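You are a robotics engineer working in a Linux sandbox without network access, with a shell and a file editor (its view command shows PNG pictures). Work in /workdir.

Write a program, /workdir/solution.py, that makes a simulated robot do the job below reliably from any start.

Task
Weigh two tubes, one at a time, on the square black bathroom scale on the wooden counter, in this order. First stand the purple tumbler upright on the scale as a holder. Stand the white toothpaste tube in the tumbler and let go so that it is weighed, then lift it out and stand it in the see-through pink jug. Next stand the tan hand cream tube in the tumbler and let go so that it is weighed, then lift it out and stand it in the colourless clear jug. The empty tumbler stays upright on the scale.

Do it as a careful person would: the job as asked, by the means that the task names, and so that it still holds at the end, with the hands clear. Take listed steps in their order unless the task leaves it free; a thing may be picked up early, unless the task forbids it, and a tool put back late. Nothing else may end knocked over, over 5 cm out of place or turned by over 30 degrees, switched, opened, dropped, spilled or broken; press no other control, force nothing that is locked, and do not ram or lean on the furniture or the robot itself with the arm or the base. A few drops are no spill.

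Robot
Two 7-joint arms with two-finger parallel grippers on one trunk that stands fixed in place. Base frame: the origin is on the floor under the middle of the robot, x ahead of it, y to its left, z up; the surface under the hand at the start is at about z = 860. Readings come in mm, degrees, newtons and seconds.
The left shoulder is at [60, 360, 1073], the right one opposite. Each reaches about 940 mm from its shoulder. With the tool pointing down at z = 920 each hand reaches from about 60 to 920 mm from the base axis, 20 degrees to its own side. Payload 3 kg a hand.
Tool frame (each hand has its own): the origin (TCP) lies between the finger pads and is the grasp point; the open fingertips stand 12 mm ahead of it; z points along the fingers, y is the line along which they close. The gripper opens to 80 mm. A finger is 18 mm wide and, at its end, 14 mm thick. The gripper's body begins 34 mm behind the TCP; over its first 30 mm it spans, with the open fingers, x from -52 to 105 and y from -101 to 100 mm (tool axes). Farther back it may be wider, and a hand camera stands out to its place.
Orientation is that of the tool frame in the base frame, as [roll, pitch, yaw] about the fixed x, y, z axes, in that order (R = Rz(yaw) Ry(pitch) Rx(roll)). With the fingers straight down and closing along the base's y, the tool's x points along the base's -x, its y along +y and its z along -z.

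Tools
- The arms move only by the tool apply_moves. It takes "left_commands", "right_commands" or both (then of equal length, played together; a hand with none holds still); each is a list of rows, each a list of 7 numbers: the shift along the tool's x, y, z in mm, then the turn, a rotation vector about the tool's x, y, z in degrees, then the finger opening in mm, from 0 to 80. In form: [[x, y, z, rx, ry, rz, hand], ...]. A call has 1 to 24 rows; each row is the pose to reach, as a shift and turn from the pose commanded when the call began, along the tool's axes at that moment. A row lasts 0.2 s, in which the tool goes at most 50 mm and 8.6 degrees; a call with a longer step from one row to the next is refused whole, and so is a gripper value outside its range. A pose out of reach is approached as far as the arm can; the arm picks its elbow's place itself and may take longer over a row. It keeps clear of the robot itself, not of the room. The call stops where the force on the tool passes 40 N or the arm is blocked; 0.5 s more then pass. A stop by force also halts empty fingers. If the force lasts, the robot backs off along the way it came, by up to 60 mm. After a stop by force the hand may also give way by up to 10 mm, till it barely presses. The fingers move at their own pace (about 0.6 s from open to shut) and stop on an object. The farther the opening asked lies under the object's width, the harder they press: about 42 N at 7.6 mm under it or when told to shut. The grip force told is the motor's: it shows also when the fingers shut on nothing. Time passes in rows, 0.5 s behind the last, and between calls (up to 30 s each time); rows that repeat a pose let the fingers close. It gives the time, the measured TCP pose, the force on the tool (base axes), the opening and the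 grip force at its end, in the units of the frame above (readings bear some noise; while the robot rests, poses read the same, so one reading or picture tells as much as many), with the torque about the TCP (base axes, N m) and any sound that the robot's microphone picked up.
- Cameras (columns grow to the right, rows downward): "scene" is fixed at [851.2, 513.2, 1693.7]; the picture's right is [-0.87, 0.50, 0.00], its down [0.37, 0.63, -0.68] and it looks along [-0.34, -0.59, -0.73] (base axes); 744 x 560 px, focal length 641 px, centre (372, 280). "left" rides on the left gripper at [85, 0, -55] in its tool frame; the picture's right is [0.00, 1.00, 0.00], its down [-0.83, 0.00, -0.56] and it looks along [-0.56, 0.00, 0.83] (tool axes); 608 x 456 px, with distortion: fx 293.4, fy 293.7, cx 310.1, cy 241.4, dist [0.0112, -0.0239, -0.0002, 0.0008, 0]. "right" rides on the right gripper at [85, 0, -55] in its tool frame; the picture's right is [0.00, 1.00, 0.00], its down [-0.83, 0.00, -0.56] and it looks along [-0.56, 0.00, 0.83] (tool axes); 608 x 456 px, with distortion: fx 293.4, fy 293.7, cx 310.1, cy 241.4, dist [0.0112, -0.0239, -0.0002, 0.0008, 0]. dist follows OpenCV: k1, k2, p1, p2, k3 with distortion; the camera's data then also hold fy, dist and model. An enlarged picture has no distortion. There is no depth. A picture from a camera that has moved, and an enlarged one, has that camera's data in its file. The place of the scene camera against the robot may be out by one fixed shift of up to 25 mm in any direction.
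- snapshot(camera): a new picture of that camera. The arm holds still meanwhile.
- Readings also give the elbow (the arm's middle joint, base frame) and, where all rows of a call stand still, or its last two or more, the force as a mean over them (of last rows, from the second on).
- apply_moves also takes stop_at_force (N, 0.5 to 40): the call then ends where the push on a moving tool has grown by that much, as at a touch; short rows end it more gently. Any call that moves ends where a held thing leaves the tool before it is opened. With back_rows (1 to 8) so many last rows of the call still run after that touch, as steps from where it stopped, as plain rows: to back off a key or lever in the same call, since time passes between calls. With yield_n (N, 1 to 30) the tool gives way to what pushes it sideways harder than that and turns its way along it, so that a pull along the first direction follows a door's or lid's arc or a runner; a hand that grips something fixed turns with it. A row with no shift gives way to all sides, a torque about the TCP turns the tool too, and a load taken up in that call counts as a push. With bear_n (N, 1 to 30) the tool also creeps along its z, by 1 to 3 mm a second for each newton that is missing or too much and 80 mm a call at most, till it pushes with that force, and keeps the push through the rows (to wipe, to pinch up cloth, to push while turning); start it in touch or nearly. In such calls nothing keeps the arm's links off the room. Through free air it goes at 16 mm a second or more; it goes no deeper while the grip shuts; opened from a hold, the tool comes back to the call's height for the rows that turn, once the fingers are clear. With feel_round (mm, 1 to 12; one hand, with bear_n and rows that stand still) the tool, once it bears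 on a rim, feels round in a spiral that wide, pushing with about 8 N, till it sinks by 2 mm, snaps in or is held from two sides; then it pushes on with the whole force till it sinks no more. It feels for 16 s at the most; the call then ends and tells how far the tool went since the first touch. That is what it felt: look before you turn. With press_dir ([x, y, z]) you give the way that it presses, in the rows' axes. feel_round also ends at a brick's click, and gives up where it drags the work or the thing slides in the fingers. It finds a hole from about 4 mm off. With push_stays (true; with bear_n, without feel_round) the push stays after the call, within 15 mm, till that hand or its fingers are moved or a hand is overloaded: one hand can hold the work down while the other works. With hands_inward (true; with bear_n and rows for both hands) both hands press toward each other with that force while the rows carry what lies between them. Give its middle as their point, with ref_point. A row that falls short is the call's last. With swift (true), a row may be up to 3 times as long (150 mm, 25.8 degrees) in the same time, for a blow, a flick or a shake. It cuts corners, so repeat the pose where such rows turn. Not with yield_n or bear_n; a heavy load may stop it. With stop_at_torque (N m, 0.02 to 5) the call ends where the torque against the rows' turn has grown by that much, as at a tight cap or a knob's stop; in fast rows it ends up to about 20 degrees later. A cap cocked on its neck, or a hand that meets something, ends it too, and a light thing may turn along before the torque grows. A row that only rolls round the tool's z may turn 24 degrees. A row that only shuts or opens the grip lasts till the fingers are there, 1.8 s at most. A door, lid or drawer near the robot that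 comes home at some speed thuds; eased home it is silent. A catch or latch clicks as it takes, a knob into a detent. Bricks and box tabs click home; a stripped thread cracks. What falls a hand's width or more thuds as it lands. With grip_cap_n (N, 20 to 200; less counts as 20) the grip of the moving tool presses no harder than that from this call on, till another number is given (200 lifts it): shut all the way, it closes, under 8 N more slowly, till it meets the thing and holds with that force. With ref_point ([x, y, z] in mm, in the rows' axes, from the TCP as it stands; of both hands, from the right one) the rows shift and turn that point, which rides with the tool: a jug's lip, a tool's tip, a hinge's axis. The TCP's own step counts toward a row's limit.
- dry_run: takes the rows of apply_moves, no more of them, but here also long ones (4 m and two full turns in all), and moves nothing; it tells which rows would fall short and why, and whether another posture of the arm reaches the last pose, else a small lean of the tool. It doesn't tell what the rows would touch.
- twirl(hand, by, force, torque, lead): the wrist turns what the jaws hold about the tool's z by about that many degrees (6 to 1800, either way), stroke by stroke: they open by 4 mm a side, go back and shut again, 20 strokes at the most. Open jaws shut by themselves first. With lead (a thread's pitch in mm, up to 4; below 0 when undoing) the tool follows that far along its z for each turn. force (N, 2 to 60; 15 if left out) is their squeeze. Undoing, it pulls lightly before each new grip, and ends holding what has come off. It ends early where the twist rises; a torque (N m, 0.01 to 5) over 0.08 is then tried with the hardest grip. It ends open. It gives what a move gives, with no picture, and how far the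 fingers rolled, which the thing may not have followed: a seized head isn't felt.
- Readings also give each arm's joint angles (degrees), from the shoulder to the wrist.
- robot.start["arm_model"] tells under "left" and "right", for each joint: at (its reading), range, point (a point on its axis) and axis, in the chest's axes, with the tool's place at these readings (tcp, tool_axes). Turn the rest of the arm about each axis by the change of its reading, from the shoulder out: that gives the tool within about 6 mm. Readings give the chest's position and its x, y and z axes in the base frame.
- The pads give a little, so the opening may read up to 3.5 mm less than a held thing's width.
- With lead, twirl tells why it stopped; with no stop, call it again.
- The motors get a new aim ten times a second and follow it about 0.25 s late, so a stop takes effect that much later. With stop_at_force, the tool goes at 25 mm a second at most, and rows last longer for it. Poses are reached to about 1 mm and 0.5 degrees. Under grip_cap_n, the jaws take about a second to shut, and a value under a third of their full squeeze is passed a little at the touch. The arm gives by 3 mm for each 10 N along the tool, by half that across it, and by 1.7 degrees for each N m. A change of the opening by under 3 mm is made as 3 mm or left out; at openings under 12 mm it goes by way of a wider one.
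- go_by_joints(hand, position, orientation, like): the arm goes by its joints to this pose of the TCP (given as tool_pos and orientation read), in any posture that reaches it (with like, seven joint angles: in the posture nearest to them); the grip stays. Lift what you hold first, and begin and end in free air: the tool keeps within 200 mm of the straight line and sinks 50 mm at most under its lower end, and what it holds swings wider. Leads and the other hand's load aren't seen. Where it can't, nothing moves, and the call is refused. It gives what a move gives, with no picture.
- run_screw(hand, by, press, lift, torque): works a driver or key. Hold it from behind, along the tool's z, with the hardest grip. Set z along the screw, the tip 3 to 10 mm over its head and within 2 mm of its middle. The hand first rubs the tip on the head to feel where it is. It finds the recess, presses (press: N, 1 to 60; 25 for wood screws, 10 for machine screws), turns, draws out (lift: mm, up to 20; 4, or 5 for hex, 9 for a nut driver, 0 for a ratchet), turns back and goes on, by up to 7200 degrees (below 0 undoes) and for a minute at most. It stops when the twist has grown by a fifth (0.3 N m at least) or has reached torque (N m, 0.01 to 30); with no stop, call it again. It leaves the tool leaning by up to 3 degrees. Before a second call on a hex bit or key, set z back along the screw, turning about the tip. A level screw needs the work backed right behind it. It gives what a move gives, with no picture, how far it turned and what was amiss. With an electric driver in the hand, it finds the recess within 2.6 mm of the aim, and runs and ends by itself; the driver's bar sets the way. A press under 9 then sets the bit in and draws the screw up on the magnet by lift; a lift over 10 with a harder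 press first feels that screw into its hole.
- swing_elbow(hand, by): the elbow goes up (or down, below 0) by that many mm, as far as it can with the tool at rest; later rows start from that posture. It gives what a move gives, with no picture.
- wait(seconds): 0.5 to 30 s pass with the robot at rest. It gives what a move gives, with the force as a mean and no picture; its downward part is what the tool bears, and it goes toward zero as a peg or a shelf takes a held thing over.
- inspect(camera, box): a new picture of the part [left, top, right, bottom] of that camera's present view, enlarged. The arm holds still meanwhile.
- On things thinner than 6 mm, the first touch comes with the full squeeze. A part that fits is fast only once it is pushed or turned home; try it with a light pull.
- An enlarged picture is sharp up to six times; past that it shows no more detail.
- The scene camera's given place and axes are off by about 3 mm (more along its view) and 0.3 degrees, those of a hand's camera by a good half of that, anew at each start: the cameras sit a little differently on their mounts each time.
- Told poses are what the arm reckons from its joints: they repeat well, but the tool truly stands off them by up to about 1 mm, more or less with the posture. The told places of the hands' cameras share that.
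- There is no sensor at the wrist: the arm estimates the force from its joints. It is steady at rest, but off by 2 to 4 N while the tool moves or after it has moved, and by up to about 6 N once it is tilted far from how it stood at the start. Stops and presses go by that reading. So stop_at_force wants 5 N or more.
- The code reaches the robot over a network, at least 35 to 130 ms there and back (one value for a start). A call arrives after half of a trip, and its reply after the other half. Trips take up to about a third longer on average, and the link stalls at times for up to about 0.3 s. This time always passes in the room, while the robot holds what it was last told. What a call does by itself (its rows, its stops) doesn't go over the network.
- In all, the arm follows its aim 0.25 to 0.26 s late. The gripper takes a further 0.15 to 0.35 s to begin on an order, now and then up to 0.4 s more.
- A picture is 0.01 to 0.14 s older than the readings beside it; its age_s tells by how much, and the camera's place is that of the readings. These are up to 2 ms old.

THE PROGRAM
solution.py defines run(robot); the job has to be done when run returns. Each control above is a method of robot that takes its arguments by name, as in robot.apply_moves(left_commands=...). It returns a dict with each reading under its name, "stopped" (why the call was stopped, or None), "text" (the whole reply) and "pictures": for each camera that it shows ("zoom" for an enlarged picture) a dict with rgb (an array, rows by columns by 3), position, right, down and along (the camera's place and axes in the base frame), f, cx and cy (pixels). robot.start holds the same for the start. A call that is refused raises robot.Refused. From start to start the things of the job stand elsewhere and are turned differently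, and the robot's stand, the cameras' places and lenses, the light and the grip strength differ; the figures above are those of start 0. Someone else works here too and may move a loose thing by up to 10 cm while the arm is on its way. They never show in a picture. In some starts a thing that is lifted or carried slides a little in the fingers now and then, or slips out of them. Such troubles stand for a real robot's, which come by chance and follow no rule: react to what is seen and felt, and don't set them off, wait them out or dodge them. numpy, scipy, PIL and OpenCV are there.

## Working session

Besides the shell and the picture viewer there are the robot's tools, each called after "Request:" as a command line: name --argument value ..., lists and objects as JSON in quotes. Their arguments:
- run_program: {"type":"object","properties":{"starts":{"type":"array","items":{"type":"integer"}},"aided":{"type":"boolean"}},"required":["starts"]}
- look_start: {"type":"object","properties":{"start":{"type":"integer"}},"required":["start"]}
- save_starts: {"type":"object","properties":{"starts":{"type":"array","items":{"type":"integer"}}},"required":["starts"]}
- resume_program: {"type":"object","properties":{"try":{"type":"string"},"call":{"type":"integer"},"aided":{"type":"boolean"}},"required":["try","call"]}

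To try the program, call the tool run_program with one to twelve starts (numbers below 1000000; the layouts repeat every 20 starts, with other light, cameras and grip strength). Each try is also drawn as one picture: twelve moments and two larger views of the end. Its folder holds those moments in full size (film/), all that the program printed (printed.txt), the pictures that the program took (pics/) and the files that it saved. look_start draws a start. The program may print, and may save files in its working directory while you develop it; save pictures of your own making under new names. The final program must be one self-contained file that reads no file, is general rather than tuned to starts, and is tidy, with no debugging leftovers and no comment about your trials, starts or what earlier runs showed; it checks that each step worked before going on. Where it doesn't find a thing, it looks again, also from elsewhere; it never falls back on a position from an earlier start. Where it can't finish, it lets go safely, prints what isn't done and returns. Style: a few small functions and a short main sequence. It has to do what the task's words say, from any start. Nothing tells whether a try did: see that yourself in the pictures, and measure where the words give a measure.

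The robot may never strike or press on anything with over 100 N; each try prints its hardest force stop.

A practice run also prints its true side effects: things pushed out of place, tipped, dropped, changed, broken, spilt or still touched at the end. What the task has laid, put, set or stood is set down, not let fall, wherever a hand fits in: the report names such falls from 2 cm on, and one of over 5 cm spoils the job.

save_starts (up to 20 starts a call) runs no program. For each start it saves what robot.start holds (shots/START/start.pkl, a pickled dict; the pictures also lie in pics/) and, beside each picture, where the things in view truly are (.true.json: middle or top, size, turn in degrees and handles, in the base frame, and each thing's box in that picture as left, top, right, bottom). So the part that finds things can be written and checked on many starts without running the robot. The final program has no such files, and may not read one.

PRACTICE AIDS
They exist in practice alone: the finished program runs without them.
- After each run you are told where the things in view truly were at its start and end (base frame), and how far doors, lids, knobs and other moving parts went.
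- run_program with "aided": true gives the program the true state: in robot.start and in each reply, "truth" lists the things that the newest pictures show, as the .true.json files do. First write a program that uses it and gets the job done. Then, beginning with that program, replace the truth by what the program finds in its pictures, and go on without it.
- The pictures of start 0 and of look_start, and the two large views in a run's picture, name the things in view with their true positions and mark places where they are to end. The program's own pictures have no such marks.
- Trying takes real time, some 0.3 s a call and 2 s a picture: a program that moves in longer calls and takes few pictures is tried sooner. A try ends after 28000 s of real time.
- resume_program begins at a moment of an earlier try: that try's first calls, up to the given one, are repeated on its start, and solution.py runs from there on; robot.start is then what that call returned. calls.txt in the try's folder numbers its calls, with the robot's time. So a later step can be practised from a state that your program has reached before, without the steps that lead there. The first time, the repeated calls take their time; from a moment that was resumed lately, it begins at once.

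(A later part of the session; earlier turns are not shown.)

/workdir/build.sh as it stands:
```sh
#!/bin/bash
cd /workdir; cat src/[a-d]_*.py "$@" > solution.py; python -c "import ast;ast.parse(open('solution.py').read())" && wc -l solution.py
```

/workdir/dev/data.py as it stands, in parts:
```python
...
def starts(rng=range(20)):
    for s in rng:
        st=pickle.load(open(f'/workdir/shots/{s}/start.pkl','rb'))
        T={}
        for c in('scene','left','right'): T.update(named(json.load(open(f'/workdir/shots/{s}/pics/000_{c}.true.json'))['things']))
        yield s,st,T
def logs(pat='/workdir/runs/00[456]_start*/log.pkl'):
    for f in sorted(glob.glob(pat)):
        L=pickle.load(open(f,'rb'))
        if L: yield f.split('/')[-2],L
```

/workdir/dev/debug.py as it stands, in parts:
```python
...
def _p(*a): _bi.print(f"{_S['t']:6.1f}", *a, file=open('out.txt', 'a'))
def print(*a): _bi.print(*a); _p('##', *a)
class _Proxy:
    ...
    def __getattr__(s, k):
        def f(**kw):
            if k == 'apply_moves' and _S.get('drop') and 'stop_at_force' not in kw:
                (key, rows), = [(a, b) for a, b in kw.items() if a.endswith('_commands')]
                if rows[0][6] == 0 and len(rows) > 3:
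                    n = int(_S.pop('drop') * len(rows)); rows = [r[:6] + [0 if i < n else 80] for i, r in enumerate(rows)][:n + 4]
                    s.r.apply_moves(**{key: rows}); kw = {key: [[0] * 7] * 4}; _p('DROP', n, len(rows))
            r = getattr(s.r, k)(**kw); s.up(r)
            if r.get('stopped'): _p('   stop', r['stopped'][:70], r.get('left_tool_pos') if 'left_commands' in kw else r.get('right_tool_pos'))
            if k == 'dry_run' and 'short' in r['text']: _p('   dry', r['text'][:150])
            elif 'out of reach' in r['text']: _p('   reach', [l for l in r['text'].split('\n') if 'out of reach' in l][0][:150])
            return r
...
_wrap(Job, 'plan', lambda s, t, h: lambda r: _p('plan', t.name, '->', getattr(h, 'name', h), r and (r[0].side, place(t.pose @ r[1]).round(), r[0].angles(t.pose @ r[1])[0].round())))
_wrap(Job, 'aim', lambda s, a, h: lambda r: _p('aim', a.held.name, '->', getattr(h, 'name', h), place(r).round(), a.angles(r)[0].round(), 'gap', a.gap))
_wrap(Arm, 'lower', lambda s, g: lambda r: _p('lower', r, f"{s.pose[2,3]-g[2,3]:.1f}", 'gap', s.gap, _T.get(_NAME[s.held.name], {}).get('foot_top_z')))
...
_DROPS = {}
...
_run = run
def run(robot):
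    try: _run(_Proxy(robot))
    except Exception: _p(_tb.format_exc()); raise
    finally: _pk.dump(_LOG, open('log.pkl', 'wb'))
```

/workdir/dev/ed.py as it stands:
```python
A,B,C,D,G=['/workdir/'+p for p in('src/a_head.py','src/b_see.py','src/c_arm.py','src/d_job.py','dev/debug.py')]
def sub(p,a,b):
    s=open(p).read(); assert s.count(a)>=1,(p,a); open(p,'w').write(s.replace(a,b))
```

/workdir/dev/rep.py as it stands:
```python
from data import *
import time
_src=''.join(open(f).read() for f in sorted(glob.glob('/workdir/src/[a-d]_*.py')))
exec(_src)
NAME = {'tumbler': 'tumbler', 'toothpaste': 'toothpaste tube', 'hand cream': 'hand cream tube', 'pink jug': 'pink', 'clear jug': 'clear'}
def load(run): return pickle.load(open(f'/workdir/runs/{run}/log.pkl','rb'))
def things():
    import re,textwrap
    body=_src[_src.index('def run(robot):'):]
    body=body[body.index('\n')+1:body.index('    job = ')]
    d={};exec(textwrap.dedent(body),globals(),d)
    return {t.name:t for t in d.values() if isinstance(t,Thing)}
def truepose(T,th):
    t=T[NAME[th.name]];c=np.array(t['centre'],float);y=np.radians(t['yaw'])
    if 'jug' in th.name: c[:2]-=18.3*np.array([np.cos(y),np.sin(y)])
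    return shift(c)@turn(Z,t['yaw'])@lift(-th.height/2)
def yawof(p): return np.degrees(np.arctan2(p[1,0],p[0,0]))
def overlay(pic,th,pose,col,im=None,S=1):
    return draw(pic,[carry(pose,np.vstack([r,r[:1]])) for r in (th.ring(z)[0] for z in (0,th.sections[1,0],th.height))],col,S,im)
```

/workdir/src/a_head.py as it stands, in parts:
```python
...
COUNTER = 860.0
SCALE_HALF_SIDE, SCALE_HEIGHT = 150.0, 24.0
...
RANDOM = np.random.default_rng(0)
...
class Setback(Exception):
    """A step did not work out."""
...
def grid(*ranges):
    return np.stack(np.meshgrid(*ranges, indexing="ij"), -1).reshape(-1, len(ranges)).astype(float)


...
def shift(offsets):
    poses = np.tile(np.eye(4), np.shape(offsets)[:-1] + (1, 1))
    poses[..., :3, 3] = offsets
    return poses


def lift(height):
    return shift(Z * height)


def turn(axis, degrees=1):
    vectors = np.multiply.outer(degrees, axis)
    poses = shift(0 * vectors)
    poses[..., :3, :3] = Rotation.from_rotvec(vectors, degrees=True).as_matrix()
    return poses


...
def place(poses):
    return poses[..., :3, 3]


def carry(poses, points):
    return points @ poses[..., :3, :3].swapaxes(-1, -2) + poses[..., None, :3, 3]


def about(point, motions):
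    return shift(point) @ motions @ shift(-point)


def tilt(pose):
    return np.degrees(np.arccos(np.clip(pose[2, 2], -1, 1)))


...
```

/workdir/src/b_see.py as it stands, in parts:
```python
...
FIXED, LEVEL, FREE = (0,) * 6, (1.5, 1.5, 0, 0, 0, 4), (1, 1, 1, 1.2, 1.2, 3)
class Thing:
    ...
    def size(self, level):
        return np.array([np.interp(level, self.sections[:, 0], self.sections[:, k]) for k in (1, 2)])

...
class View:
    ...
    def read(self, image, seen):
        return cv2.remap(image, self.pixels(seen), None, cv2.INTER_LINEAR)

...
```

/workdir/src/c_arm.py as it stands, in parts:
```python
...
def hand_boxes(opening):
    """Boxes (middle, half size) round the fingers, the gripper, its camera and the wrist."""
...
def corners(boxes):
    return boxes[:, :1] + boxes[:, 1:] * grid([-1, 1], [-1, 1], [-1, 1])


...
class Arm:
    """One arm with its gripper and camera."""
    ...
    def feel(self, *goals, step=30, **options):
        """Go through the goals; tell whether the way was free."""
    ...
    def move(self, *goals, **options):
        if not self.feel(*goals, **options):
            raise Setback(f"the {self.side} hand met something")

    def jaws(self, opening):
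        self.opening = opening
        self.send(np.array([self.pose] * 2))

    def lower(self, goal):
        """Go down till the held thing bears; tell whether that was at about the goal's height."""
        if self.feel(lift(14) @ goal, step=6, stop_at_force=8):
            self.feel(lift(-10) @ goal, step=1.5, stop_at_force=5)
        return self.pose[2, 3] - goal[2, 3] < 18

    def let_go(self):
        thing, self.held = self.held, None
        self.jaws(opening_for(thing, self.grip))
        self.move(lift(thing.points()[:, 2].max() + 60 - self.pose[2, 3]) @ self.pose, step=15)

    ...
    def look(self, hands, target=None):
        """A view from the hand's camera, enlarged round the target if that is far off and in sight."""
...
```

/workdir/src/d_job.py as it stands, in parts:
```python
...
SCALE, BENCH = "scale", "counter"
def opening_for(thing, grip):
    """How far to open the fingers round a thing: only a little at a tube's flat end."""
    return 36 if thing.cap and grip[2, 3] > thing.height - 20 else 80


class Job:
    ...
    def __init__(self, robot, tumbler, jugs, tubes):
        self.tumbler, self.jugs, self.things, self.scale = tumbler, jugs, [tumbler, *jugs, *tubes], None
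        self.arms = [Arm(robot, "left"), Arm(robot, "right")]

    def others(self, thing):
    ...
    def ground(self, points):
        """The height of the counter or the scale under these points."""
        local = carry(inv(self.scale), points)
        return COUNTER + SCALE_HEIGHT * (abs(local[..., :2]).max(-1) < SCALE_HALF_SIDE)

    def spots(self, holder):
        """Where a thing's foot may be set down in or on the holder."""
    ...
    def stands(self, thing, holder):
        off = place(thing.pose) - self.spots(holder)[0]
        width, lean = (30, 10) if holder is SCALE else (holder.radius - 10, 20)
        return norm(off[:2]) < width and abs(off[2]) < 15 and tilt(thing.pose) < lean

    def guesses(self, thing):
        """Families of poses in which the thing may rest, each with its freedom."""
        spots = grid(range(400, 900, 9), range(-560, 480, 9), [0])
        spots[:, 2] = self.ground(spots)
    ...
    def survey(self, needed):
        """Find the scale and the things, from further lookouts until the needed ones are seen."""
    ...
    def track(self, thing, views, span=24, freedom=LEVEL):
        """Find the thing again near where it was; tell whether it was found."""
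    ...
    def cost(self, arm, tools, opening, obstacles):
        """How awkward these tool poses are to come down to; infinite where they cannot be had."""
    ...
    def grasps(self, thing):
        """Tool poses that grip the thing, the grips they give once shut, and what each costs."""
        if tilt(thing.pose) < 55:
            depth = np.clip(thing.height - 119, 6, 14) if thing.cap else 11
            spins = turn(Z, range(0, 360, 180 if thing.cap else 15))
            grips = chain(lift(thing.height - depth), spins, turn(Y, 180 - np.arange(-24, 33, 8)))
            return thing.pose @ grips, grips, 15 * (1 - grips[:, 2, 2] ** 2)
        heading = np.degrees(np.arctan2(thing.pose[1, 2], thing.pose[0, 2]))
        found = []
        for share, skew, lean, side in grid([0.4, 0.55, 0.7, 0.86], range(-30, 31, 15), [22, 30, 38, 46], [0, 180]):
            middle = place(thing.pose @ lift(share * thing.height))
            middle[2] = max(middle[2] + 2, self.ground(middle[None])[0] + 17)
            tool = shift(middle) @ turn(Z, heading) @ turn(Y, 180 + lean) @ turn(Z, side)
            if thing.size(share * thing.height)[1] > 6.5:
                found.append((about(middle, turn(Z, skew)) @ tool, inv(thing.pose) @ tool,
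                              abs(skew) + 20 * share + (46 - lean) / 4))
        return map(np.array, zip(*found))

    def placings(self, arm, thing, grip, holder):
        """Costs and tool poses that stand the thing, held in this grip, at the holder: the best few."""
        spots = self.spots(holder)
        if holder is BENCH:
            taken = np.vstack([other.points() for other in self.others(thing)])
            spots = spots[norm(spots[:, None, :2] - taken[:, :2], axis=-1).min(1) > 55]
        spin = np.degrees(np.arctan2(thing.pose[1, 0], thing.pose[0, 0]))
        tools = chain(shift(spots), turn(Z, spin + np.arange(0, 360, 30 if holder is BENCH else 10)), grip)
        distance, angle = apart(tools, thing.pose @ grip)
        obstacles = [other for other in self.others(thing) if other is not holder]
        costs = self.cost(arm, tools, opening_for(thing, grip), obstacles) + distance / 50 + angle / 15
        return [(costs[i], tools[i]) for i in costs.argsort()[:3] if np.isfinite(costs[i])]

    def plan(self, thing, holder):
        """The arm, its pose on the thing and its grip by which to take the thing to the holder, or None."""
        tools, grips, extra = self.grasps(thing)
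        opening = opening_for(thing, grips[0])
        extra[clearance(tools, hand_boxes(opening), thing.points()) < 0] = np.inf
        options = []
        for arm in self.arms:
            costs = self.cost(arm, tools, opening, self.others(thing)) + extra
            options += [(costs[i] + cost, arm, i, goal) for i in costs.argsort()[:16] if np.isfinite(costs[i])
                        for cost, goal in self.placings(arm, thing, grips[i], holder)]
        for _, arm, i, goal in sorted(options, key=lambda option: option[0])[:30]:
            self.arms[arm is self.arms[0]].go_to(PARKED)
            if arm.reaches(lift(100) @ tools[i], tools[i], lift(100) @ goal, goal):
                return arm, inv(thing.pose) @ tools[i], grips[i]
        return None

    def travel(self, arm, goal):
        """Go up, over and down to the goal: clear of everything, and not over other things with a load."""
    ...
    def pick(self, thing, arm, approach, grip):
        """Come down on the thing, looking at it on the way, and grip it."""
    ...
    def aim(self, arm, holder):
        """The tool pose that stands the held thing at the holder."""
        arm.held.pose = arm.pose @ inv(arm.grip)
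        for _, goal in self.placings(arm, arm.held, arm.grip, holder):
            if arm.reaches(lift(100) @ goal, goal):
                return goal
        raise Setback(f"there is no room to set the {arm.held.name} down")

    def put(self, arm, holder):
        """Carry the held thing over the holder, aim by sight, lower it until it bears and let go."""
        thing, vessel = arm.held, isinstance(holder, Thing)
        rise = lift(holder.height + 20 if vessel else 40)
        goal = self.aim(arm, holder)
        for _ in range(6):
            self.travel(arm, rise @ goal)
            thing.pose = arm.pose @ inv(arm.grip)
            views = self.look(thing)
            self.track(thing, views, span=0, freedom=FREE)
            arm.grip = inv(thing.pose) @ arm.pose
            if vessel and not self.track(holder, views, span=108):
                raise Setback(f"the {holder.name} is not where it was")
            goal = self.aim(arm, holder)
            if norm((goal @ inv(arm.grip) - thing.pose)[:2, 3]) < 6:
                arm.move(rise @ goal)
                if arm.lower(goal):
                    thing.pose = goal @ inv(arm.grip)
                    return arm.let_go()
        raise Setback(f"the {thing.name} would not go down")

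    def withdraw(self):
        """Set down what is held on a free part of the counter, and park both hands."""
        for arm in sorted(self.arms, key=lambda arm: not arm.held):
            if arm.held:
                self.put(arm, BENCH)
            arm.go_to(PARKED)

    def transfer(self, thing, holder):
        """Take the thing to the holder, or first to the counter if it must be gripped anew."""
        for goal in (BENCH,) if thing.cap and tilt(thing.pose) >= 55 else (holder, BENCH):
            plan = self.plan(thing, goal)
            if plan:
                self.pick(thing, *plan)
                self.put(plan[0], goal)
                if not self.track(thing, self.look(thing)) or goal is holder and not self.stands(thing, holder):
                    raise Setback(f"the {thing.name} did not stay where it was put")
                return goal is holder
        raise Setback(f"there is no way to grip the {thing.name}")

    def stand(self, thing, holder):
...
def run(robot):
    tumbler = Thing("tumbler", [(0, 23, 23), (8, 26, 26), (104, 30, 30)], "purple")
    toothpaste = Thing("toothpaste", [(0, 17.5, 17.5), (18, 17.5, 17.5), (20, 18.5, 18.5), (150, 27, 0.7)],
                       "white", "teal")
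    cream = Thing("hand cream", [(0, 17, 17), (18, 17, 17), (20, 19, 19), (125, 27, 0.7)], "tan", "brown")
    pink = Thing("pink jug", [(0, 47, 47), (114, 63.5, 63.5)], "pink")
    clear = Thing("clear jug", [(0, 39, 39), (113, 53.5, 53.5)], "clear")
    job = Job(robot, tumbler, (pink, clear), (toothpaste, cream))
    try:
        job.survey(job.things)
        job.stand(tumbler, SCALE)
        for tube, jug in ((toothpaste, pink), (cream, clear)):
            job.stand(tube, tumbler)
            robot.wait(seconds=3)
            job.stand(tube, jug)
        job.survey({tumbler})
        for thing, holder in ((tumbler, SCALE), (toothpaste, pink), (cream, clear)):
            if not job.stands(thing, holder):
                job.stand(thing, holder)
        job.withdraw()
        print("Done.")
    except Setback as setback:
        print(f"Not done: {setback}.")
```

View /workdir/start0/pics/000_scene.png

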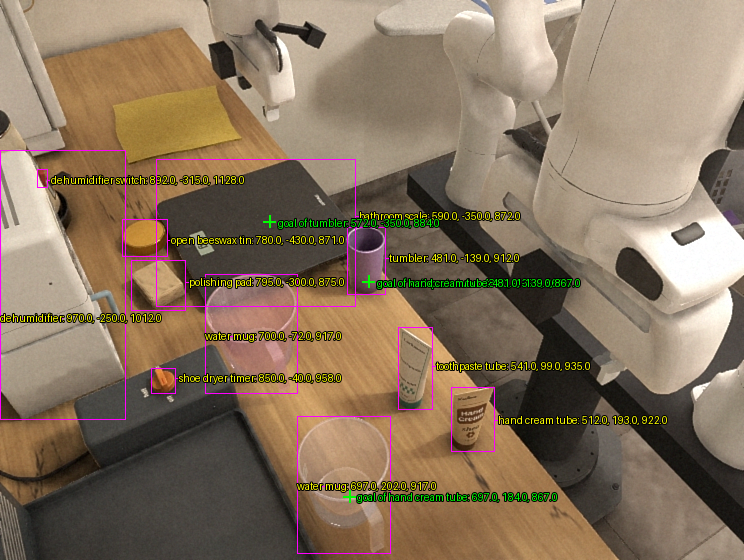

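```bash
cd /workdir && ls runs/009_start1 runs/005_start7; grep -il "left the tool\|slip" runs/00[4-8]*/printed.txt runs/00[4-8]*/out.txt 2>/dev/null; for f in $(grep -il "left the tool\|slip" runs/00[4-8]*/printed.txt runs/00[4-8]*/out.txt 2>/dev/null); do echo "== $f"; grep -i -B2 -A2 "left the tool\|slip" $f | cut -c1-220 | head -14; done; head -c 1500 runs/009_start1/calls.txt
```

```text
runs/005_start7:
calls.txt
film
film.png
log.pkl
out.txt
pics
printed.txt
solution.py

runs/009_start1:
calls.txt
film
film.png
log.pkl
out.txt
pics
printed.txt
solution.py
runs/004_start5/printed.txt
runs/004_start6/printed.txt
runs/008_start5/printed.txt
runs/005_start10/out.txt
runs/006_start10/out.txt
runs/006_start6/out.txt
runs/006_start8/out.txt
runs/008_start5/out.txt
== runs/004_start5/printed.txt
shut 91.9 [606.5 215.  978.1] op 8.3   hand [607 215 923] y-153.0 t1
lift 94.4 [ 607.6  214.9 1139.5] op 8.3   hand [ 608  215 1084] y-153.0 t1
over 95.9 [ 609.4   58.8 1134.6] op 0.0 stopped in row 5 (left hand): the held thing left the tool; the commanded pose is now the measured one ['heard: thud'] hand [605  99 927] y-170.0 t4
LOST
lost 105.5 [ 490.3  199.7 1199.8] op 80.0   tumb [ 613 -262  936] y50.0 t0 toot [799 -91 939] y21.0 t0 hand [609 101 922] y-170.0 t0 pink [800 -72 917] y90.0 t0 clea [765 129 917] y-52.0 t0
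== runs/004_start6/printed.txt
up 107.1 [ 612.2 -211.8 1066.1] op 30.0   hand [ 613 -211  950] y-46.0 t0 tumb [ 612 -212  936] y-121.0 t0
shut 112.8 [ 611.6 -212.4 1006.5] op 8.1   hand [ 612 -211  951] y-46.0 t0
lift 114.1 [ 611.8 -212.1 1062.8] op 0.0 stopped in row 4 (left hand): the held thing left the tool; the commanded pose is now the measured one  hand [ 610 -207  950] y-42.0 t0 tumb [ 609 -206  936] y-126.0 t0
LOST
lost 125.5 [ 489.9  199.7 1199.9] op 79.7   tumb [ 609 -206  936] y-126.0 t0 toot [768  26 939] y-151.0 t0 hand [ 610 -207  950] y-42.0 t0 pink [772   9 917] y-83.0 t0 clea [786 236 917] y91.0 t0
== runs/008_start5/printed.txt
Looking again: the toothpaste slipped from the fingers.
Done.
== runs/005_start10/out.txt
at 85.3 [545.5 203.4 979.2] op 40.0   hand [545 204 922] y119.0 t0
shut 87.5 [546.  203.9 978.9] op 8.0   hand [545 205 923] y119.0 t1
lift 88.9 [ 544.4  203.4 1056.2] op 0.0 stopped in row 5 (left hand): the held thing left the tool; the commanded pose is now the measured one  hand [527 288 874] y-152.0 t95
LOST
lost 99.2 [ 489.8  199.8 1200. ] op 79.6   tumb [ 561 -212  936] y-128.0 t0 toot [748 -40 939] y25.0 t0 hand [526 286 873] y-149.0 t97 pink [750 -22 917] y90.0 t0 clea [696 262 917] y-12.0 t0
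== runs/006_start10/out.txt
up 110.4 [ 562.2 -209.8 1073.3] op 30.0   hand [ 561 -211  950] y131.0 t0 tumb [ 562 -210  936] y-128.0 t0
shut 116.0 [ 562.1 -210.4 1006.8] op 7.6   hand [ 562 -210  951] y130.0 t1
lift 117.9 [ 562.3 -209.7 1117.1] op 0.0 stopped in row 8 (left hand): the held thing left the tool; the commanded pose is now the measured one  hand [ 549 -194  951] y115.0 t1 tumb [ 551 -197  936] y-126.0 t0
LOST
lost 128.3 [ 489.4  200.  1200.1] op 80.0   tumb [ 551 -197  936] y-126.0 t0 toot [749 -43 939] y25.0 t0 hand [ 549 -194  951] y115.0 t1 pink [750 -22 917] y90.0 t0 clea [696 262 917] y-12.0 t0
== runs/006_start6/out.txt
up 112.2 [ 612.3 -211.  1066. ] op 29.6   hand [ 613 -209  950] y-46.0 t0 tumb [ 612 -211  936] y-120.0 t0
shut 117.3 [ 612.4 -212.  1006.9] op 7.5   hand [ 613 -210  951] y-46.0 t1
lift 118.5 [ 612.2 -210.2 1059.2] op 0.0 stopped in row 4 (left hand): the held thing left the tool; the commanded pose is now the measured one  hand [ 612 -207  950] y-45.0 t0 tumb [ 612 -209  936] y-120.0 t0
LOST
lost 130.3 [ 489.6  199.1 1200.8] op 79.7   tumb [ 612 -209  936] y-120.0 t0 toot [767  28 939] y-152.0 t0 hand [ 612 -207  950] y-45.0 t0 pink [772   9 917] y-83.0 t0 clea [786 236 917] y91.0 t0
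== runs/006_start8/out.txt
at 21.7 [516.7 -20.3 955.6] op 79.9   tumb [516 -20 912] y87.0 t0
shut 24.1 [516.6 -20.4 955.7] op 61.7   tumb [516 -20 912] y87.0 t0
lift 25.5 [ 515.5  -19.7 1029.8] op 51.6 stopped in row 5 (right hand): the held thing left the tool; the commanded pose is now the measured one  tumb [517 -27 912] y84.0 t0
over 27.3 [ 562.4 -212.3 1094.3] op 7.4   tumb [517 -27 912] y84.0 t0
near 32.1 [ 561.4 -212.5  991. ] op 0.0   tumb [517 -27 912] y84.0 t0
== runs/008_start5/out.txt
  88.9 picked toothpaste gap 8.3 err -0.2 0.3 0.0 yaw -1 tilt 0.1/0 true [628 112 935]
  88.9 aim toothpaste -> tumbler [ 605. -261. 1024.] [165.  24.   0.] gap 8.3
  90.5    stop stopped in row 4 (right hand): the held thing left the tool; the comma [627.8, 111.8, 1078.8]
  90.5 ## Looking again: the toothpaste slipped from the fingers.
 113.4    see tumbler n6496 v18+4  q0.50 err -2.0 2.4 0.0 tilt 0.0/0 true [ 605 -261  936] 1s
 113.4    see pink jug n6496 v18+4  q0.41 err 0.3 1.0 0.0 tilt 0.0/0 true [800 -90 917] 1s
1 3.8 s apply_moves
2 4.8 s apply_moves
3 8.7 s apply_moves
4 9.7 s apply_moves
5 13.3 s apply_moves
6 13.4 s snapshot
7 17.0 s apply_moves
8 17.1 s snapshot
9 20.8 s apply_moves
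10 20.9 s snapshot
11 24.5 s apply_moves
12 24.6 s snapshot
13 47.0 s dry_run
14 48.0 s apply_moves
15 53.2 s apply_moves
16 53.3 s inspect
17 53.4 s snapshot
18 54.8 s apply_moves
19 54.9 s inspect
20 55.1 s snapshot
21 58.2 s apply_moves
22 60.1 s apply_moves
23 60.2 s dry_run
24 62.6 s apply_moves
25 65.2 s apply_moves
26 69.4 s apply_moves
27 70.4 s apply_moves
28 72.2 s apply_moves
29 75.8 s apply_moves
30 75.9 s snapshot
31 79.5 s apply_moves
32 79.7 s snapshot
33 83.3 s apply_moves
34 83.4 s snapshot
35 86.8 s apply_moves
36 86.9 s snapshot
37 117.9 s apply_moves
38 118.9 s apply_moves
39 122.5 s apply_moves
40 122.6 s snapshot
41 126.0 s apply_moves
42 126.1 s snapshot
43 129.8 s apply_moves
44 129.8 s snapshot
45 133.5 s apply_moves
46 133.6 s snapshot
47 162.5 s dry_run
48 163.5 s apply_moves
49 168.3 s apply_moves
50 168.4 s snapshot
51 168.5 s inspect
52 170.0 s apply_moves
53 170.1 s snapshot
54 170.2 s inspect
55 173.3 s apply_moves
56 175.2 s apply_moves
57 175.4 s dry_run
58 180.0 s apply_moves
59 184.4 s apply_moves
60 184.5 s snapshot
61 184.6 s inspect
62 185.0 s dry_run
63 185.8 s apply_moves
64 187.4 s apply_moves
65 190.5 s apply_moves
66 191.9 s apply_moves
67 194.3 s apply_moves
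68 194.4 s snapshot
69 194.5 s inspect
70 199.1 s apply_moves
71 203.1 s apply_moves
72 203.2 s dry
```

```bash
cd /workdir && python - <<'EOF'
import pickle,numpy as np
s=pickle.load(open('shots/0/start.pkl','rb'))
m=s['arm_model']['left']
print(m.keys())
for j in m['joints'] if 'joints' in m else m: print(j)
print([k for k in s])
EOF
grep "dry" runs/009_start1/out.txt | head -2; cat dev/data.py | head -40; cat dev/show.py
```

```text
dict_keys(['at', 'range', 'point', 'axis', 'slides', 'tcp', 'tool_axes'])
at
range
point
axis
slides
tcp
tool_axes
['stopped', 'text', 'time', 'left_tool_pos', 'left_orientation', 'left_contact_force', 'left_ft_torque', 'left_opening', 'left_gripper_force', 'left_joint angles', 'left_elbow', 'right_tool_pos', 'right_orientation', 'right_contact_force', 'right_ft_torque', 'right_opening', 'right_gripper_force', 'right_joint angles', 'right_elbow', 'chest position', 'chest axes', 'pictures', 'arm_model']
 390.4    dry left hand would fall short: row 2, 3 (row 2: joint 1 at its end (1 is at the shoulder); short by 66.0 mm and 0.0 degrees; another posture of the arm r
 390.4    dry left hand would fall short: row 2, 3 (row 2: joint 1 at its end (1 is at the shoulder); short by 72.0 mm and 2.0 degrees; another posture of the arm r
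import sys,glob,json,pickle,numpy as np
sys.path.insert(0,'/workdir/dev')
from geo import *
def named(things):
    T={}
    for t in things:
        n=t['name']
        if n=='water mug': n='pink' if t['size'][1]>115 else 'clear'
        T[n]=t
    return T
HT={'tumbler':104,'toothpaste tube':150,'hand cream tube':125,'pink':114,'clear':113,'bathroom scale':24}
def true_pose(T,n):
    t=T[n];c=np.array(t['centre'],float);y=np.radians(t['yaw'])
    if n in('pink','clear'): c[:2]-=18.3*np.array([np.cos(y),np.sin(y)])
    c[2]=t['foot_top_z'][0]
    return c,t['yaw']
def starts(rng=range(20)):
    for s in rng:
        st=pickle.load(open(f'/workdir/shots/{s}/start.pkl','rb'))
        T={}
        for c in('scene','left','right'): T.update(named(json.load(open(f'/workdir/shots/{s}/pics/000_{c}.true.json'))['things']))
        yield s,st,T
def logs(pat='/workdir/runs/00[456]_start*/log.pkl'):
    for f in sorted(glob.glob(pat)):
        L=pickle.load(open(f,'rb'))
        if L: yield f.split('/')[-2],L
from ev import *
import rep
ims=[]
for a in sys.argv[2:]:
    run,i=a.split(':');L=load(run);e=L['events'][int(i)]
    job,th,V=setup(L,e);tp=truepose(e['truth'],th)
    last={};orig=rep.search
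    def spy(*a,**k): r=orig(*a,**k);last.setdefault('r',[]).append(r);return r
    rep.search=spy
    getattr(job,e['kind'])(th,V,**e['k']);rep.search=orig
    p,q=max(last['r'],key=lambda r:r[1])
    print(a,e['name'],[round(float(r[1]),2) for r in last['r']],place(p-tp).round(1),[np.round(match(th,np.array([tp,p]),v,1.5),2).T.tolist() for v in V])
    for v,j in zip(V,e['views']):
        pic=L['views'][j][0];im=pic['rgb'].copy();im[(v.depth<1e4)&(np.indices(v.depth.shape).sum(0)%6==0)]=(255,255,0)
        im=overlay(pic,th,tp,(0,255,0),im);im=overlay(pic,th,p,(255,0,0),im)
        c=project(pic,carry(p,th.hull)).mean(0).astype(int).clip((170,170),np.maximum(np.array(im.shape[1::-1])-170,170))
        ims.append(im[c[1]-170:c[1]+170,c[0]-170:c[0]+170])
mont(ims,'../view/a.png',int(sys.argv[1]),1.2)
```

```bash
cd /workdir && python - <<'EOF'
import pickle,numpy as np
s=pickle.load(open('shots/0/start.pkl','rb'))
m=s['arm_model']['left']
for k,v in m.items(): print(k, np.round(np.array(v,float),2).tolist())
EOF
grep -h "dry" runs/00[789]*/out.txt | cut -c8-130 | sort | uniq -c | sort -rn | head -20; cat runs/009_start1/printed.txt | head -20
```

```text
at [4.18, -7.11, 0.19, 94.01, 0.02, 93.11, 4.38]
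range [[-164.0, 164.0], [-99.0, 99.0], [-164.0, 164.0], [6.0, 174.0], [-164.0, 164.0], [-33.0, 179.0], [-209.0, 119.0]]
point [[60.0, 360.0, 0.0], [60.0, 360.0, 0.0], [21.0, 362.9, 313.6], [102.6, 356.6, 323.8], [480.5, 327.7, 427.0], [480.5, 327.7, 427.0], [568.2, 321.0, 320.0]]
axis [[0.0, 0.0, -1.0], [0.07, 1.0, 0.0], [0.12, -0.01, -0.99], [0.08, 1.0, 0.0], [-1.0, 0.08, -0.05], [0.08, 1.0, 0.0], [0.0, -0.0, 1.0]]
slides [0.0, 0.0, 0.0, 0.0, 0.0, 0.0, 0.0]
tcp [568.2, 321.0, 220.0]
tool_axes [[-1.0, -0.0, 0.0], [-0.0, 1.0, 0.0], [0.0, 0.0, -1.0]]
      3    dry right hand would fall short: row 4, 5, 6 (row 4: joint 7 at its end (1 is at the shoulder); short by 2.0 mm and 68.0
      2    dry right hand would fall short: row 4, 5, 6, 7, 8 (row 4: joint 7 at its end (1 is at the shoulder); short by 17.0 mm a
      2    dry left hand would fall short: row 2, 3 (row 2: joint 1 at its end (1 is at the shoulder); short by 80.0 mm and 2.0 deg
      2    dry left hand would fall short: row 2, 3 (row 2: joint 1 at its end (1 is at the shoulder); short by 69.0 mm and 0.0 deg
      2    dry left hand would fall short: row 2, 3 (row 2: joint 1 at its end (1 is at the shoulder); short by 66.0 mm and 1.0 deg
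      1    dry right hand would fall short: row 4, 5, 6 (row 4: joint 7 at its end (1 is at the shoulder); short by 2.0 mm and 71.0
      1    dry right hand would fall short: row 4, 5, 6 (row 4: joint 7 at its end (1 is at the shoulder); short by 2.0 mm and 70.0
      1    dry right hand would fall short: row 4, 5, 6 (row 4: joint 7 at its end (1 is at the shoulder); short by 17.0 mm and 74.
      1    dry left hand would fall short: row 2, 3 (row 2: joint 1 at its end (1 is at the shoulder); short by 82.0 mm and 2.0 deg
      1    dry left hand would fall short: row 2, 3 (row 2: joint 1 at its end (1 is at the shoulder); short by 78.0 mm and 2.0 deg
      1    dry left hand would fall short: row 2, 3 (row 2: joint 1 at its end (1 is at the shoulder); short by 77.0 mm and 2.0 deg
      1    dry left hand would fall short: row 2, 3 (row 2: joint 1 at its end (1 is at the shoulder); short by 75.0 mm and 0.0 deg
      1    dry left hand would fall short: row 2, 3 (row 2: joint 1 at its end (1 is at the shoulder); short by 74.0 mm and 2.0 deg
      1    dry left hand would fall short: row 2, 3 (row 2: joint 1 at its end (1 is at the shoulder); short by 74.0 mm and 1.0 deg
      1    dry left hand would fall short: row 2, 3 (row 2: joint 1 at its end (1 is at the shoulder); short by 74.0 mm and 0.0 deg
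      1    dry left hand would fall short: row 2, 3 (row 2: joint 1 at its end (1 is at the shoulder); short by 72.0 mm and 2.0 deg
      1    dry left hand would fall short: row 2, 3 (row 2: joint 1 at its end (1 is at the shoulder); short by 72.0 mm and 0.0 deg
      1    dry left hand would fall short: row 2, 3 (row 2: joint 1 at its end (1 is at the shoulder); short by 71.0 mm and 0.0 deg
      1    dry left hand would fall short: row 2, 3 (row 2: joint 1 at its end (1 is at the shoulder); short by 70.0 mm and 0.0 deg
      1    dry left hand would fall short: row 2, 3 (row 2: joint 1 at its end (1 is at the shoulder); short by 69.0 mm and 2.0 deg
Looking again: the tumbler slipped from the fingers.
Looking again: there is no way to grip the tumbler.
Looking again: the toothpaste slipped from the fingers.
Looking again: there is no room to set the hand cream down.
Looking again: there is no room to set the hand cream down.
Looking again: there is no room to set the hand cream down.
Looking again: there is no room to set the hand cream down.
Looking again: there is no room to set the hand cream down.
Looking again: there is no room to set the hand cream down.
Looking again: there is no room to set the hand cream down.
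Looking again: there is no room to set the hand cream down.
Not done: the hand cream does not stand in or on the tumbler.
```

```bash
cd /workdir/dev && python - <<'EOF'
from data import *
L={r:l for r,l in logs()}
for s,st,T in starts():
    sc=T.get('bathroom scale')
    print(s, sc and sc['centre'], {k:[int(v) for v in T[k]['centre'][:2]] if k in T else None for k in ('tumbler','toothpaste tube','hand cream tube','pink','clear')}.values(), 'deh' , T.get('dehumidifier',{}).get('centre'))
EOF
```

```text
0 [590.0, -350.0, 872.0] dict_values([[481, -139], [541, 99], [512, 193], [700, -72], [697, 202]]) deh [970.0, -250.0, 1012.0]
1 [690.0, -300.0, 872.0] dict_values([[655, -91], [670, 108], [587, 187], [800, -22], [724, 257]]) deh None
2 [640.0, -300.0, 872.0] dict_values([[598, -39], [520, 80], [583, 214], [750, -22], [710, 204]]) deh [1020.0, -200.0, 1012.0]
3 [640.0, -250.0, 872.0] dict_values([[546, -27], [537, 117], [529, 263], [750, 28], [699, 201]]) deh None
4 [690.0, -300.0, 872.0] dict_values([[595, -97], [585, 53], [574, 137], [800, -22], [747, 189]]) deh None
5 [690.0, -350.0, 872.0] dict_values([[595, -91], [628, 112], [607, 215], [800, -72], [765, 129]]) deh None
6 [690.0, -300.0, 872.0] dict_values([[575, -66], [601, 59], [598, 152], [772, 9], [786, 236]]) deh None
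7 [640.0, -350.0, 872.0] dict_values([[577, -138], [610, -41], [540, 79], [750, -72], [701, 108]]) deh None
8 [640.0, -300.0, 872.0] dict_values([[516, -20], [606, -23], [552, 165], [750, -22], [699, 154]]) deh None
9 None dict_values([[541, -51], [522, 48], [536, 255], [750, -22], [750, 178]]) deh None
10 [640.0, -300.0, 872.0] dict_values([[581, -92], [597, 17], [545, 204], [750, -22], [696, 262]]) deh [1020.0, -200.0, 1012.0]
11 [590.0, -250.0, 872.0] dict_values([[501, 64], [498, 153], [488, 298], [663, 22], [615, 267]]) deh None
12 [590.0, -300.0, 872.0] dict_values([[489, 27], [520, 154], [495, 277], [661, -3], [673, 219]]) deh [970.0, -200.0, 1012.0]
13 [690.0, -250.0, 872.0] dict_values([[604, -19], [571, 123], [655, 286], [800, 28], [778, 255]]) deh None
14 [640.0, -250.0, 872.0] dict_values([[539, -6], [534, 78], [559, 173], [716, 50], [695, 223]]) deh [1020.0, -150.0, 1012.0]
15 [590.0, -300.0, 872.0] dict_values([[479, -86], [509, 6], [527, 142], [644, -39], [667, 229]]) deh [970.0, -200.0, 1012.0]
16 [690.0, -300.0, 872.0] dict_values([[591, 24], [570, 102], [619, 220], [756, -27], [776, 180]]) deh None
17 [640.0, -300.0, 872.0] dict_values([[533, -78], [556, 7], [567, 229], [718, -25], [689, 214]]) deh None
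18 [690.0, -350.0, 872.0] dict_values([[611, -95], [600, 14], [613, 236], [758, -83], [753, 151]]) deh None
19 [590.0, -250.0, 872.0] dict_values([[466, -3], [466, 76], [519, 177], [700, 28], [649, 220]]) deh [970.0, -150.0, 1012.0]
```

```bash
cd /workdir/dev && sed -i "s/sc=T\['bathroom scale'\]/sc=T.get('bathroom scale',dict(centre=[640,-300]))/" cover.py && OMP_NUM_THREADS=1 timeout 570 python cover.py 0 60
```

```text
Counter({'direct': 37, 'aside-stuck': 15, 'aside': 6, 'none': 2}) time 4.95
(0, 0, 4, 'aside', [47.0, 440.0], -80, 12)
(1, 1, 2, 'aside-stuck', [-49.0, 148.0], -48, 8)
(4, 4, 3, 'aside-stuck', [-91.0, 385.0], 43, 12)
(5, 5, 3, 'aside-stuck', [-94.0, 277.0], 48, 13)
(6, 6, 2, 'aside-stuck', [-16.0, 50.0], 101, 6)
(8, 8, 3, 'aside-stuck', [-134.0, 57.0], 51, 9)
(13, 13, 4, 'aside-stuck', [-6.0, 193.0], 13, 8)
(14, 14, 0, 'none', [-35.0, 180.0], 179, 0)
(15, 15, 4, 'aside-stuck', [59.0, 144.0], 29, 9)
(17, 17, 3, 'aside-stuck', [-102.0, 448.0], 49, 12)
(18, 18, 4, 'aside-stuck', [17.0, 342.0], 23, 9)
(24, 4, 1, 'aside', [-52.0, 345.0], 127, 11)
(29, 9, 4, 'aside', [29.0, 368.0], -110, 10)
(33, 13, 4, 'aside-stuck', [54.0, 406.0], -3, 9)
(38, 18, 1, 'aside', [-48.0, 354.0], -76, 12)
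(39, 19, 4, 'aside', [15.0, 94.0], -165, 10)
(41, 1, 3, 'aside-stuck', [-91.0, 278.0], 36, 13)
(43, 3, 2, 'aside-stuck', [-68.0, -12.0], -9, 8)
(46, 6, 2, 'none', [-42.0, 186.0], 173, 0)
(51, 11, 1, 'aside-stuck', [-80.0, 435.0], -12, 12)
(54, 14, 1, 'aside', [-19.0, 346.0], 74, 8)
(55, 15, 4, 'aside-stuck', [-43.0, 320.0], 32, 11)
(59, 19, 3, 'aside-stuck', [75.0, 144.0], -32, 8)
```

```bash
cd /workdir/dev && python - <<'EOF'
from ed import *
s=open(D).read()
a=s.index('        share, skew, lean, side, off');b=s.index('    def placings(')
s=s[:a]+'''        share, skew, lean, side, off = grid([0.1, 0.25, 0.4, 0.55, 0.7] + [0.86] * (not thing.cap), range(-30, 31, 15),
                                            range(-44, 45, 11), [0, 180], [-14, 0, 14] if thing.cap else [0]).T
        middles = place(thing.pose @ shift(np.outer(share * thing.height, Z)))
        heading = np.degrees(np.arctan2(thing.pose[1, 2], thing.pose[0, 2]))
        square = shift(middles) @ turn(Z, heading) @ turn(Y, 180 + lean) @ turn(Z, side)
        tools = about(middles, turn(Z, skew)) @ square @ shift(np.outer(off, Y))
        tips = carry(tools, corners(hand_boxes(80)[:2]).reshape(-1, 3))
        up = np.maximum(self.ground(tips) + 2 - tips[..., 2], 2).max(1)
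        shallow = (tips[..., 2].min(1) + up - middles[:, 2]) / thing.size(share * thing.height)[1]
        extra = np.where(shallow < 0.6, abs(skew) + abs(off) + 40 * abs(share - 0.4) + 60 * shallow.clip(0), np.inf)
        return lift(up) @ tools, inv(thing.pose) @ lift(up) @ square, extra

'''+s[b:]
open(D,'w').write(s)
sub(D,'place(thing.pose @ shift(np.outer(share * thing.height, Z)))','place(thing.pose @ lift(share * thing.height))')
sub(A,'    return shift(Z * height)','    return shift(np.multiply.outer(height, Z))')
sub(D,'max(-1) < SCALE_HALF_SIDE)','max(-1) < SCALE_HALF_SIDE + 5)')
sub(D,'''        costs = self.cost(arm, tools, opening_for(thing, grip), obstacles) + cramp + distance / 50 + angle / 15
''','''        costs = self.cost(arm, tools, opening_for(thing, grip), obstacles) + cramp + distance / 50 + angle / 15
        costs += 40 * (tools @ inv(grip))[:, 0, 2]
''')
EOF
OMP_NUM_THREADS=1 timeout 570 python cover.py 0 100
```

```text
Counter({'direct': 82, 'aside': 18}) time 3.95
(1, 1, 2, 'aside', [5.0, 154.0], 171, 9)
(6, 6, 2, 'aside', [-16.0, 50.0], 101, 6)
(8, 8, 3, 'aside', [-134.0, 57.0], 51, 11)
(13, 13, 4, 'aside', [-6.0, 193.0], 13, 12)
(15, 15, 4, 'aside', [59.0, 144.0], 29, 11)
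(18, 18, 4, 'aside', [17.0, 342.0], 23, 11)
(33, 13, 4, 'aside', [54.0, 406.0], -3, 10)
(39, 19, 4, 'aside', [15.0, 94.0], -165, 11)
(43, 3, 2, 'aside', [-68.0, -12.0], -9, 8)
(46, 6, 2, 'aside', [-42.0, 186.0], 173, 9)
(51, 11, 1, 'aside', [-80.0, 435.0], -12, 12)
(54, 14, 1, 'aside', [-19.0, 346.0], 74, 10)
(55, 15, 4, 'aside', [-43.0, 320.0], 32, 14)
(63, 3, 2, 'aside', [-47.0, 102.0], -19, 10)
(64, 4, 2, 'aside', [69.0, 95.0], 52, 8)
(74, 14, 0, 'aside', [-91.0, 233.0], 132, 8)
(76, 16, 2, 'aside', [28.0, 138.0], 93, 8)
(93, 13, 4, 'aside', [21.0, 149.0], -20, 9)
```

```bash
cd /workdir/dev && python - <<'EOF'
from ed import *
s=open(D).read()
a=s.index('    def put(');
s=s[:a]+'''    def put(self, arm, holder):
        """Carry the held thing over the holder, aim by sight, lower it until it bears and let go."""
        thing, vessel = arm.held, isinstance(holder, Thing)
        rise = lift(holder.height + 20 if vessel else 25)
        goal = self.aim(arm, holder)
        for _ in range(6):
            self.travel(arm, rise @ goal)
            thing.pose = arm.pose @ inv(arm.grip)
            views = self.look(thing)
            self.track(thing, views, span=0, freedom=FREE)
            arm.grip = inv(thing.pose) @ arm.pose
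            if vessel and not (self.track(holder, views, span=108) and self.ready(holder)):
                raise Setback(f"the {holder.name} is not where it was")
            goal = self.aim(arm, holder)
            if norm((goal @ inv(arm.grip) - thing.pose)[:2, 3]) < 6:
                arm.move(rise @ goal)
                if arm.lower(goal):
                    thing.pose = goal @ inv(arm.grip)
                    return arm.let_go()
        raise Setback(f"the {thing.name} would not go down")

    def transfer(self, thing, holder):
        """Take the thing to the holder, or to the counter for a better grip; tell whether it is at the holder."""
        goals = [holder, BENCH] if not thing.fallen() else [BENCH, ASIDE] if thing.cap else [holder, BENCH, ASIDE]
        for goal in goals:
            plan = self.plan(thing, goal)
            if plan:
                self.pick(thing, *plan)
                self.put(plan[0], goal)
                if not self.track(thing, self.look(thing)) or goal is holder and not self.stands(thing, holder):
                    raise Setback(f"the {thing.name} did not stay where it was put")
                return goal is holder
        if not self.stands(thing, holder):
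            raise Setback(f"there is no way to grip the {thing.name}")
        return True

    def withdraw(self):
        """Set down what is held, on a free part of the counter if that can be done, and park both hands."""
        for arm in sorted(self.arms, key=lambda arm: not arm.held):
            with suppress(Setback, self.refused):
                if arm.held:
                    self.put(arm, BENCH if arm.grip[2, 2] < -0.2 else ASIDE)
            with suppress(Setback, self.refused):
                if arm.held:
                    arm.feel(lift(COUNTER - arm.pose[2, 3]) @ arm.pose, step=3, stop_at_force=5)
                    arm.let_go()
            arm.jaws(max(arm.opening, 36))
            arm.park()

    def stand(self, thing, holder):
        """Stand the thing in or on the holder, looking round afresh after each setback."""
        self.setbacks, lost = 0, False
        for _ in range(12):
            try:
                if lost:
                    self.withdraw()
                    self.survey({thing, holder, self.tumbler})
                    lost = False
                if not self.ready(holder):
                    self.transfer(self.tumbler, SCALE)
                elif self.transfer(thing, holder):
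                    return
            except (Setback, self.refused) as setback:
                print(f"Looking again: {setback}.")
                self.setbacks, lost = self.setbacks + 1, True
        raise Setback(f"the {thing.name} does not stand in or on the {getattr(holder, 'name', holder)}")


'''+s[s.index('def run(robot):'):]
open(D,'w').write(s)
sub(D,'''        job.withdraw()
        print("Done.")
    except Setback as setback:
        print(f"Not done: {setback}.")''','''        print("Done.")
    except (Setback, robot.Refused) as setback:
        print(f"Not done: {setback}.")
    with suppress(Setback, robot.Refused):
        job.withdraw()''')
sub(D,'''        self.arms = [Arm(robot, "left"), Arm(robot, "right")]
''','''        self.arms, self.refused, self.setbacks = [Arm(robot, "left"), Arm(robot, "right")], robot.Refused, 0
''')
sub(D,'''        off = place(thing.pose) - self.spots(holder)[0]
        width, lean = (30, 10) if holder is SCALE else (holder.radius - 10, 20)
        return norm(off[:2]) < width and abs(off[2]) < 15 and tilt(thing.pose) < lean
''','''        off = place(thing.pose) - self.spots(holder)[0]
        width, lean = (30, 10) if holder is SCALE else (holder.radius - 10, 45)
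        return norm(off[:2]) < width and abs(off[2]) < 18 and tilt(thing.pose) < lean

    def ready(self, holder):
        return holder is not self.tumbler or self.stands(holder, SCALE)
''')
sub(D,'''        options = []
''','''        extra += RANDOM.uniform(0, 4 * self.setbacks, len(extra))
        options = []
''')
sub(G,"            if k == 'dry_run' and","            if k == 'go_by_joints': _p('   by joints', kw['hand'], r.get(kw['hand'] + '_joint angles'))\n            if k == 'dry_run' and")
sub(G,"'gap', a.gap))","'gap', a.gap, a.posture['like']))")
EOF
cd /workdir && cat > dev/drops.py <<'EOF'
import random as _rd
_DROPS.update({k: _rd.uniform(0.15, 0.9) for k in _rd.sample([('tumbler', 'scale'), ('toothpaste', 'tumbler'), ('toothpaste', 'pink jug'), ('hand cream', 'tumbler'), ('hand cream', 'clear jug')], 2)})
EOF
./build.sh dev/debug.py
```

```text
870 solution.py
```

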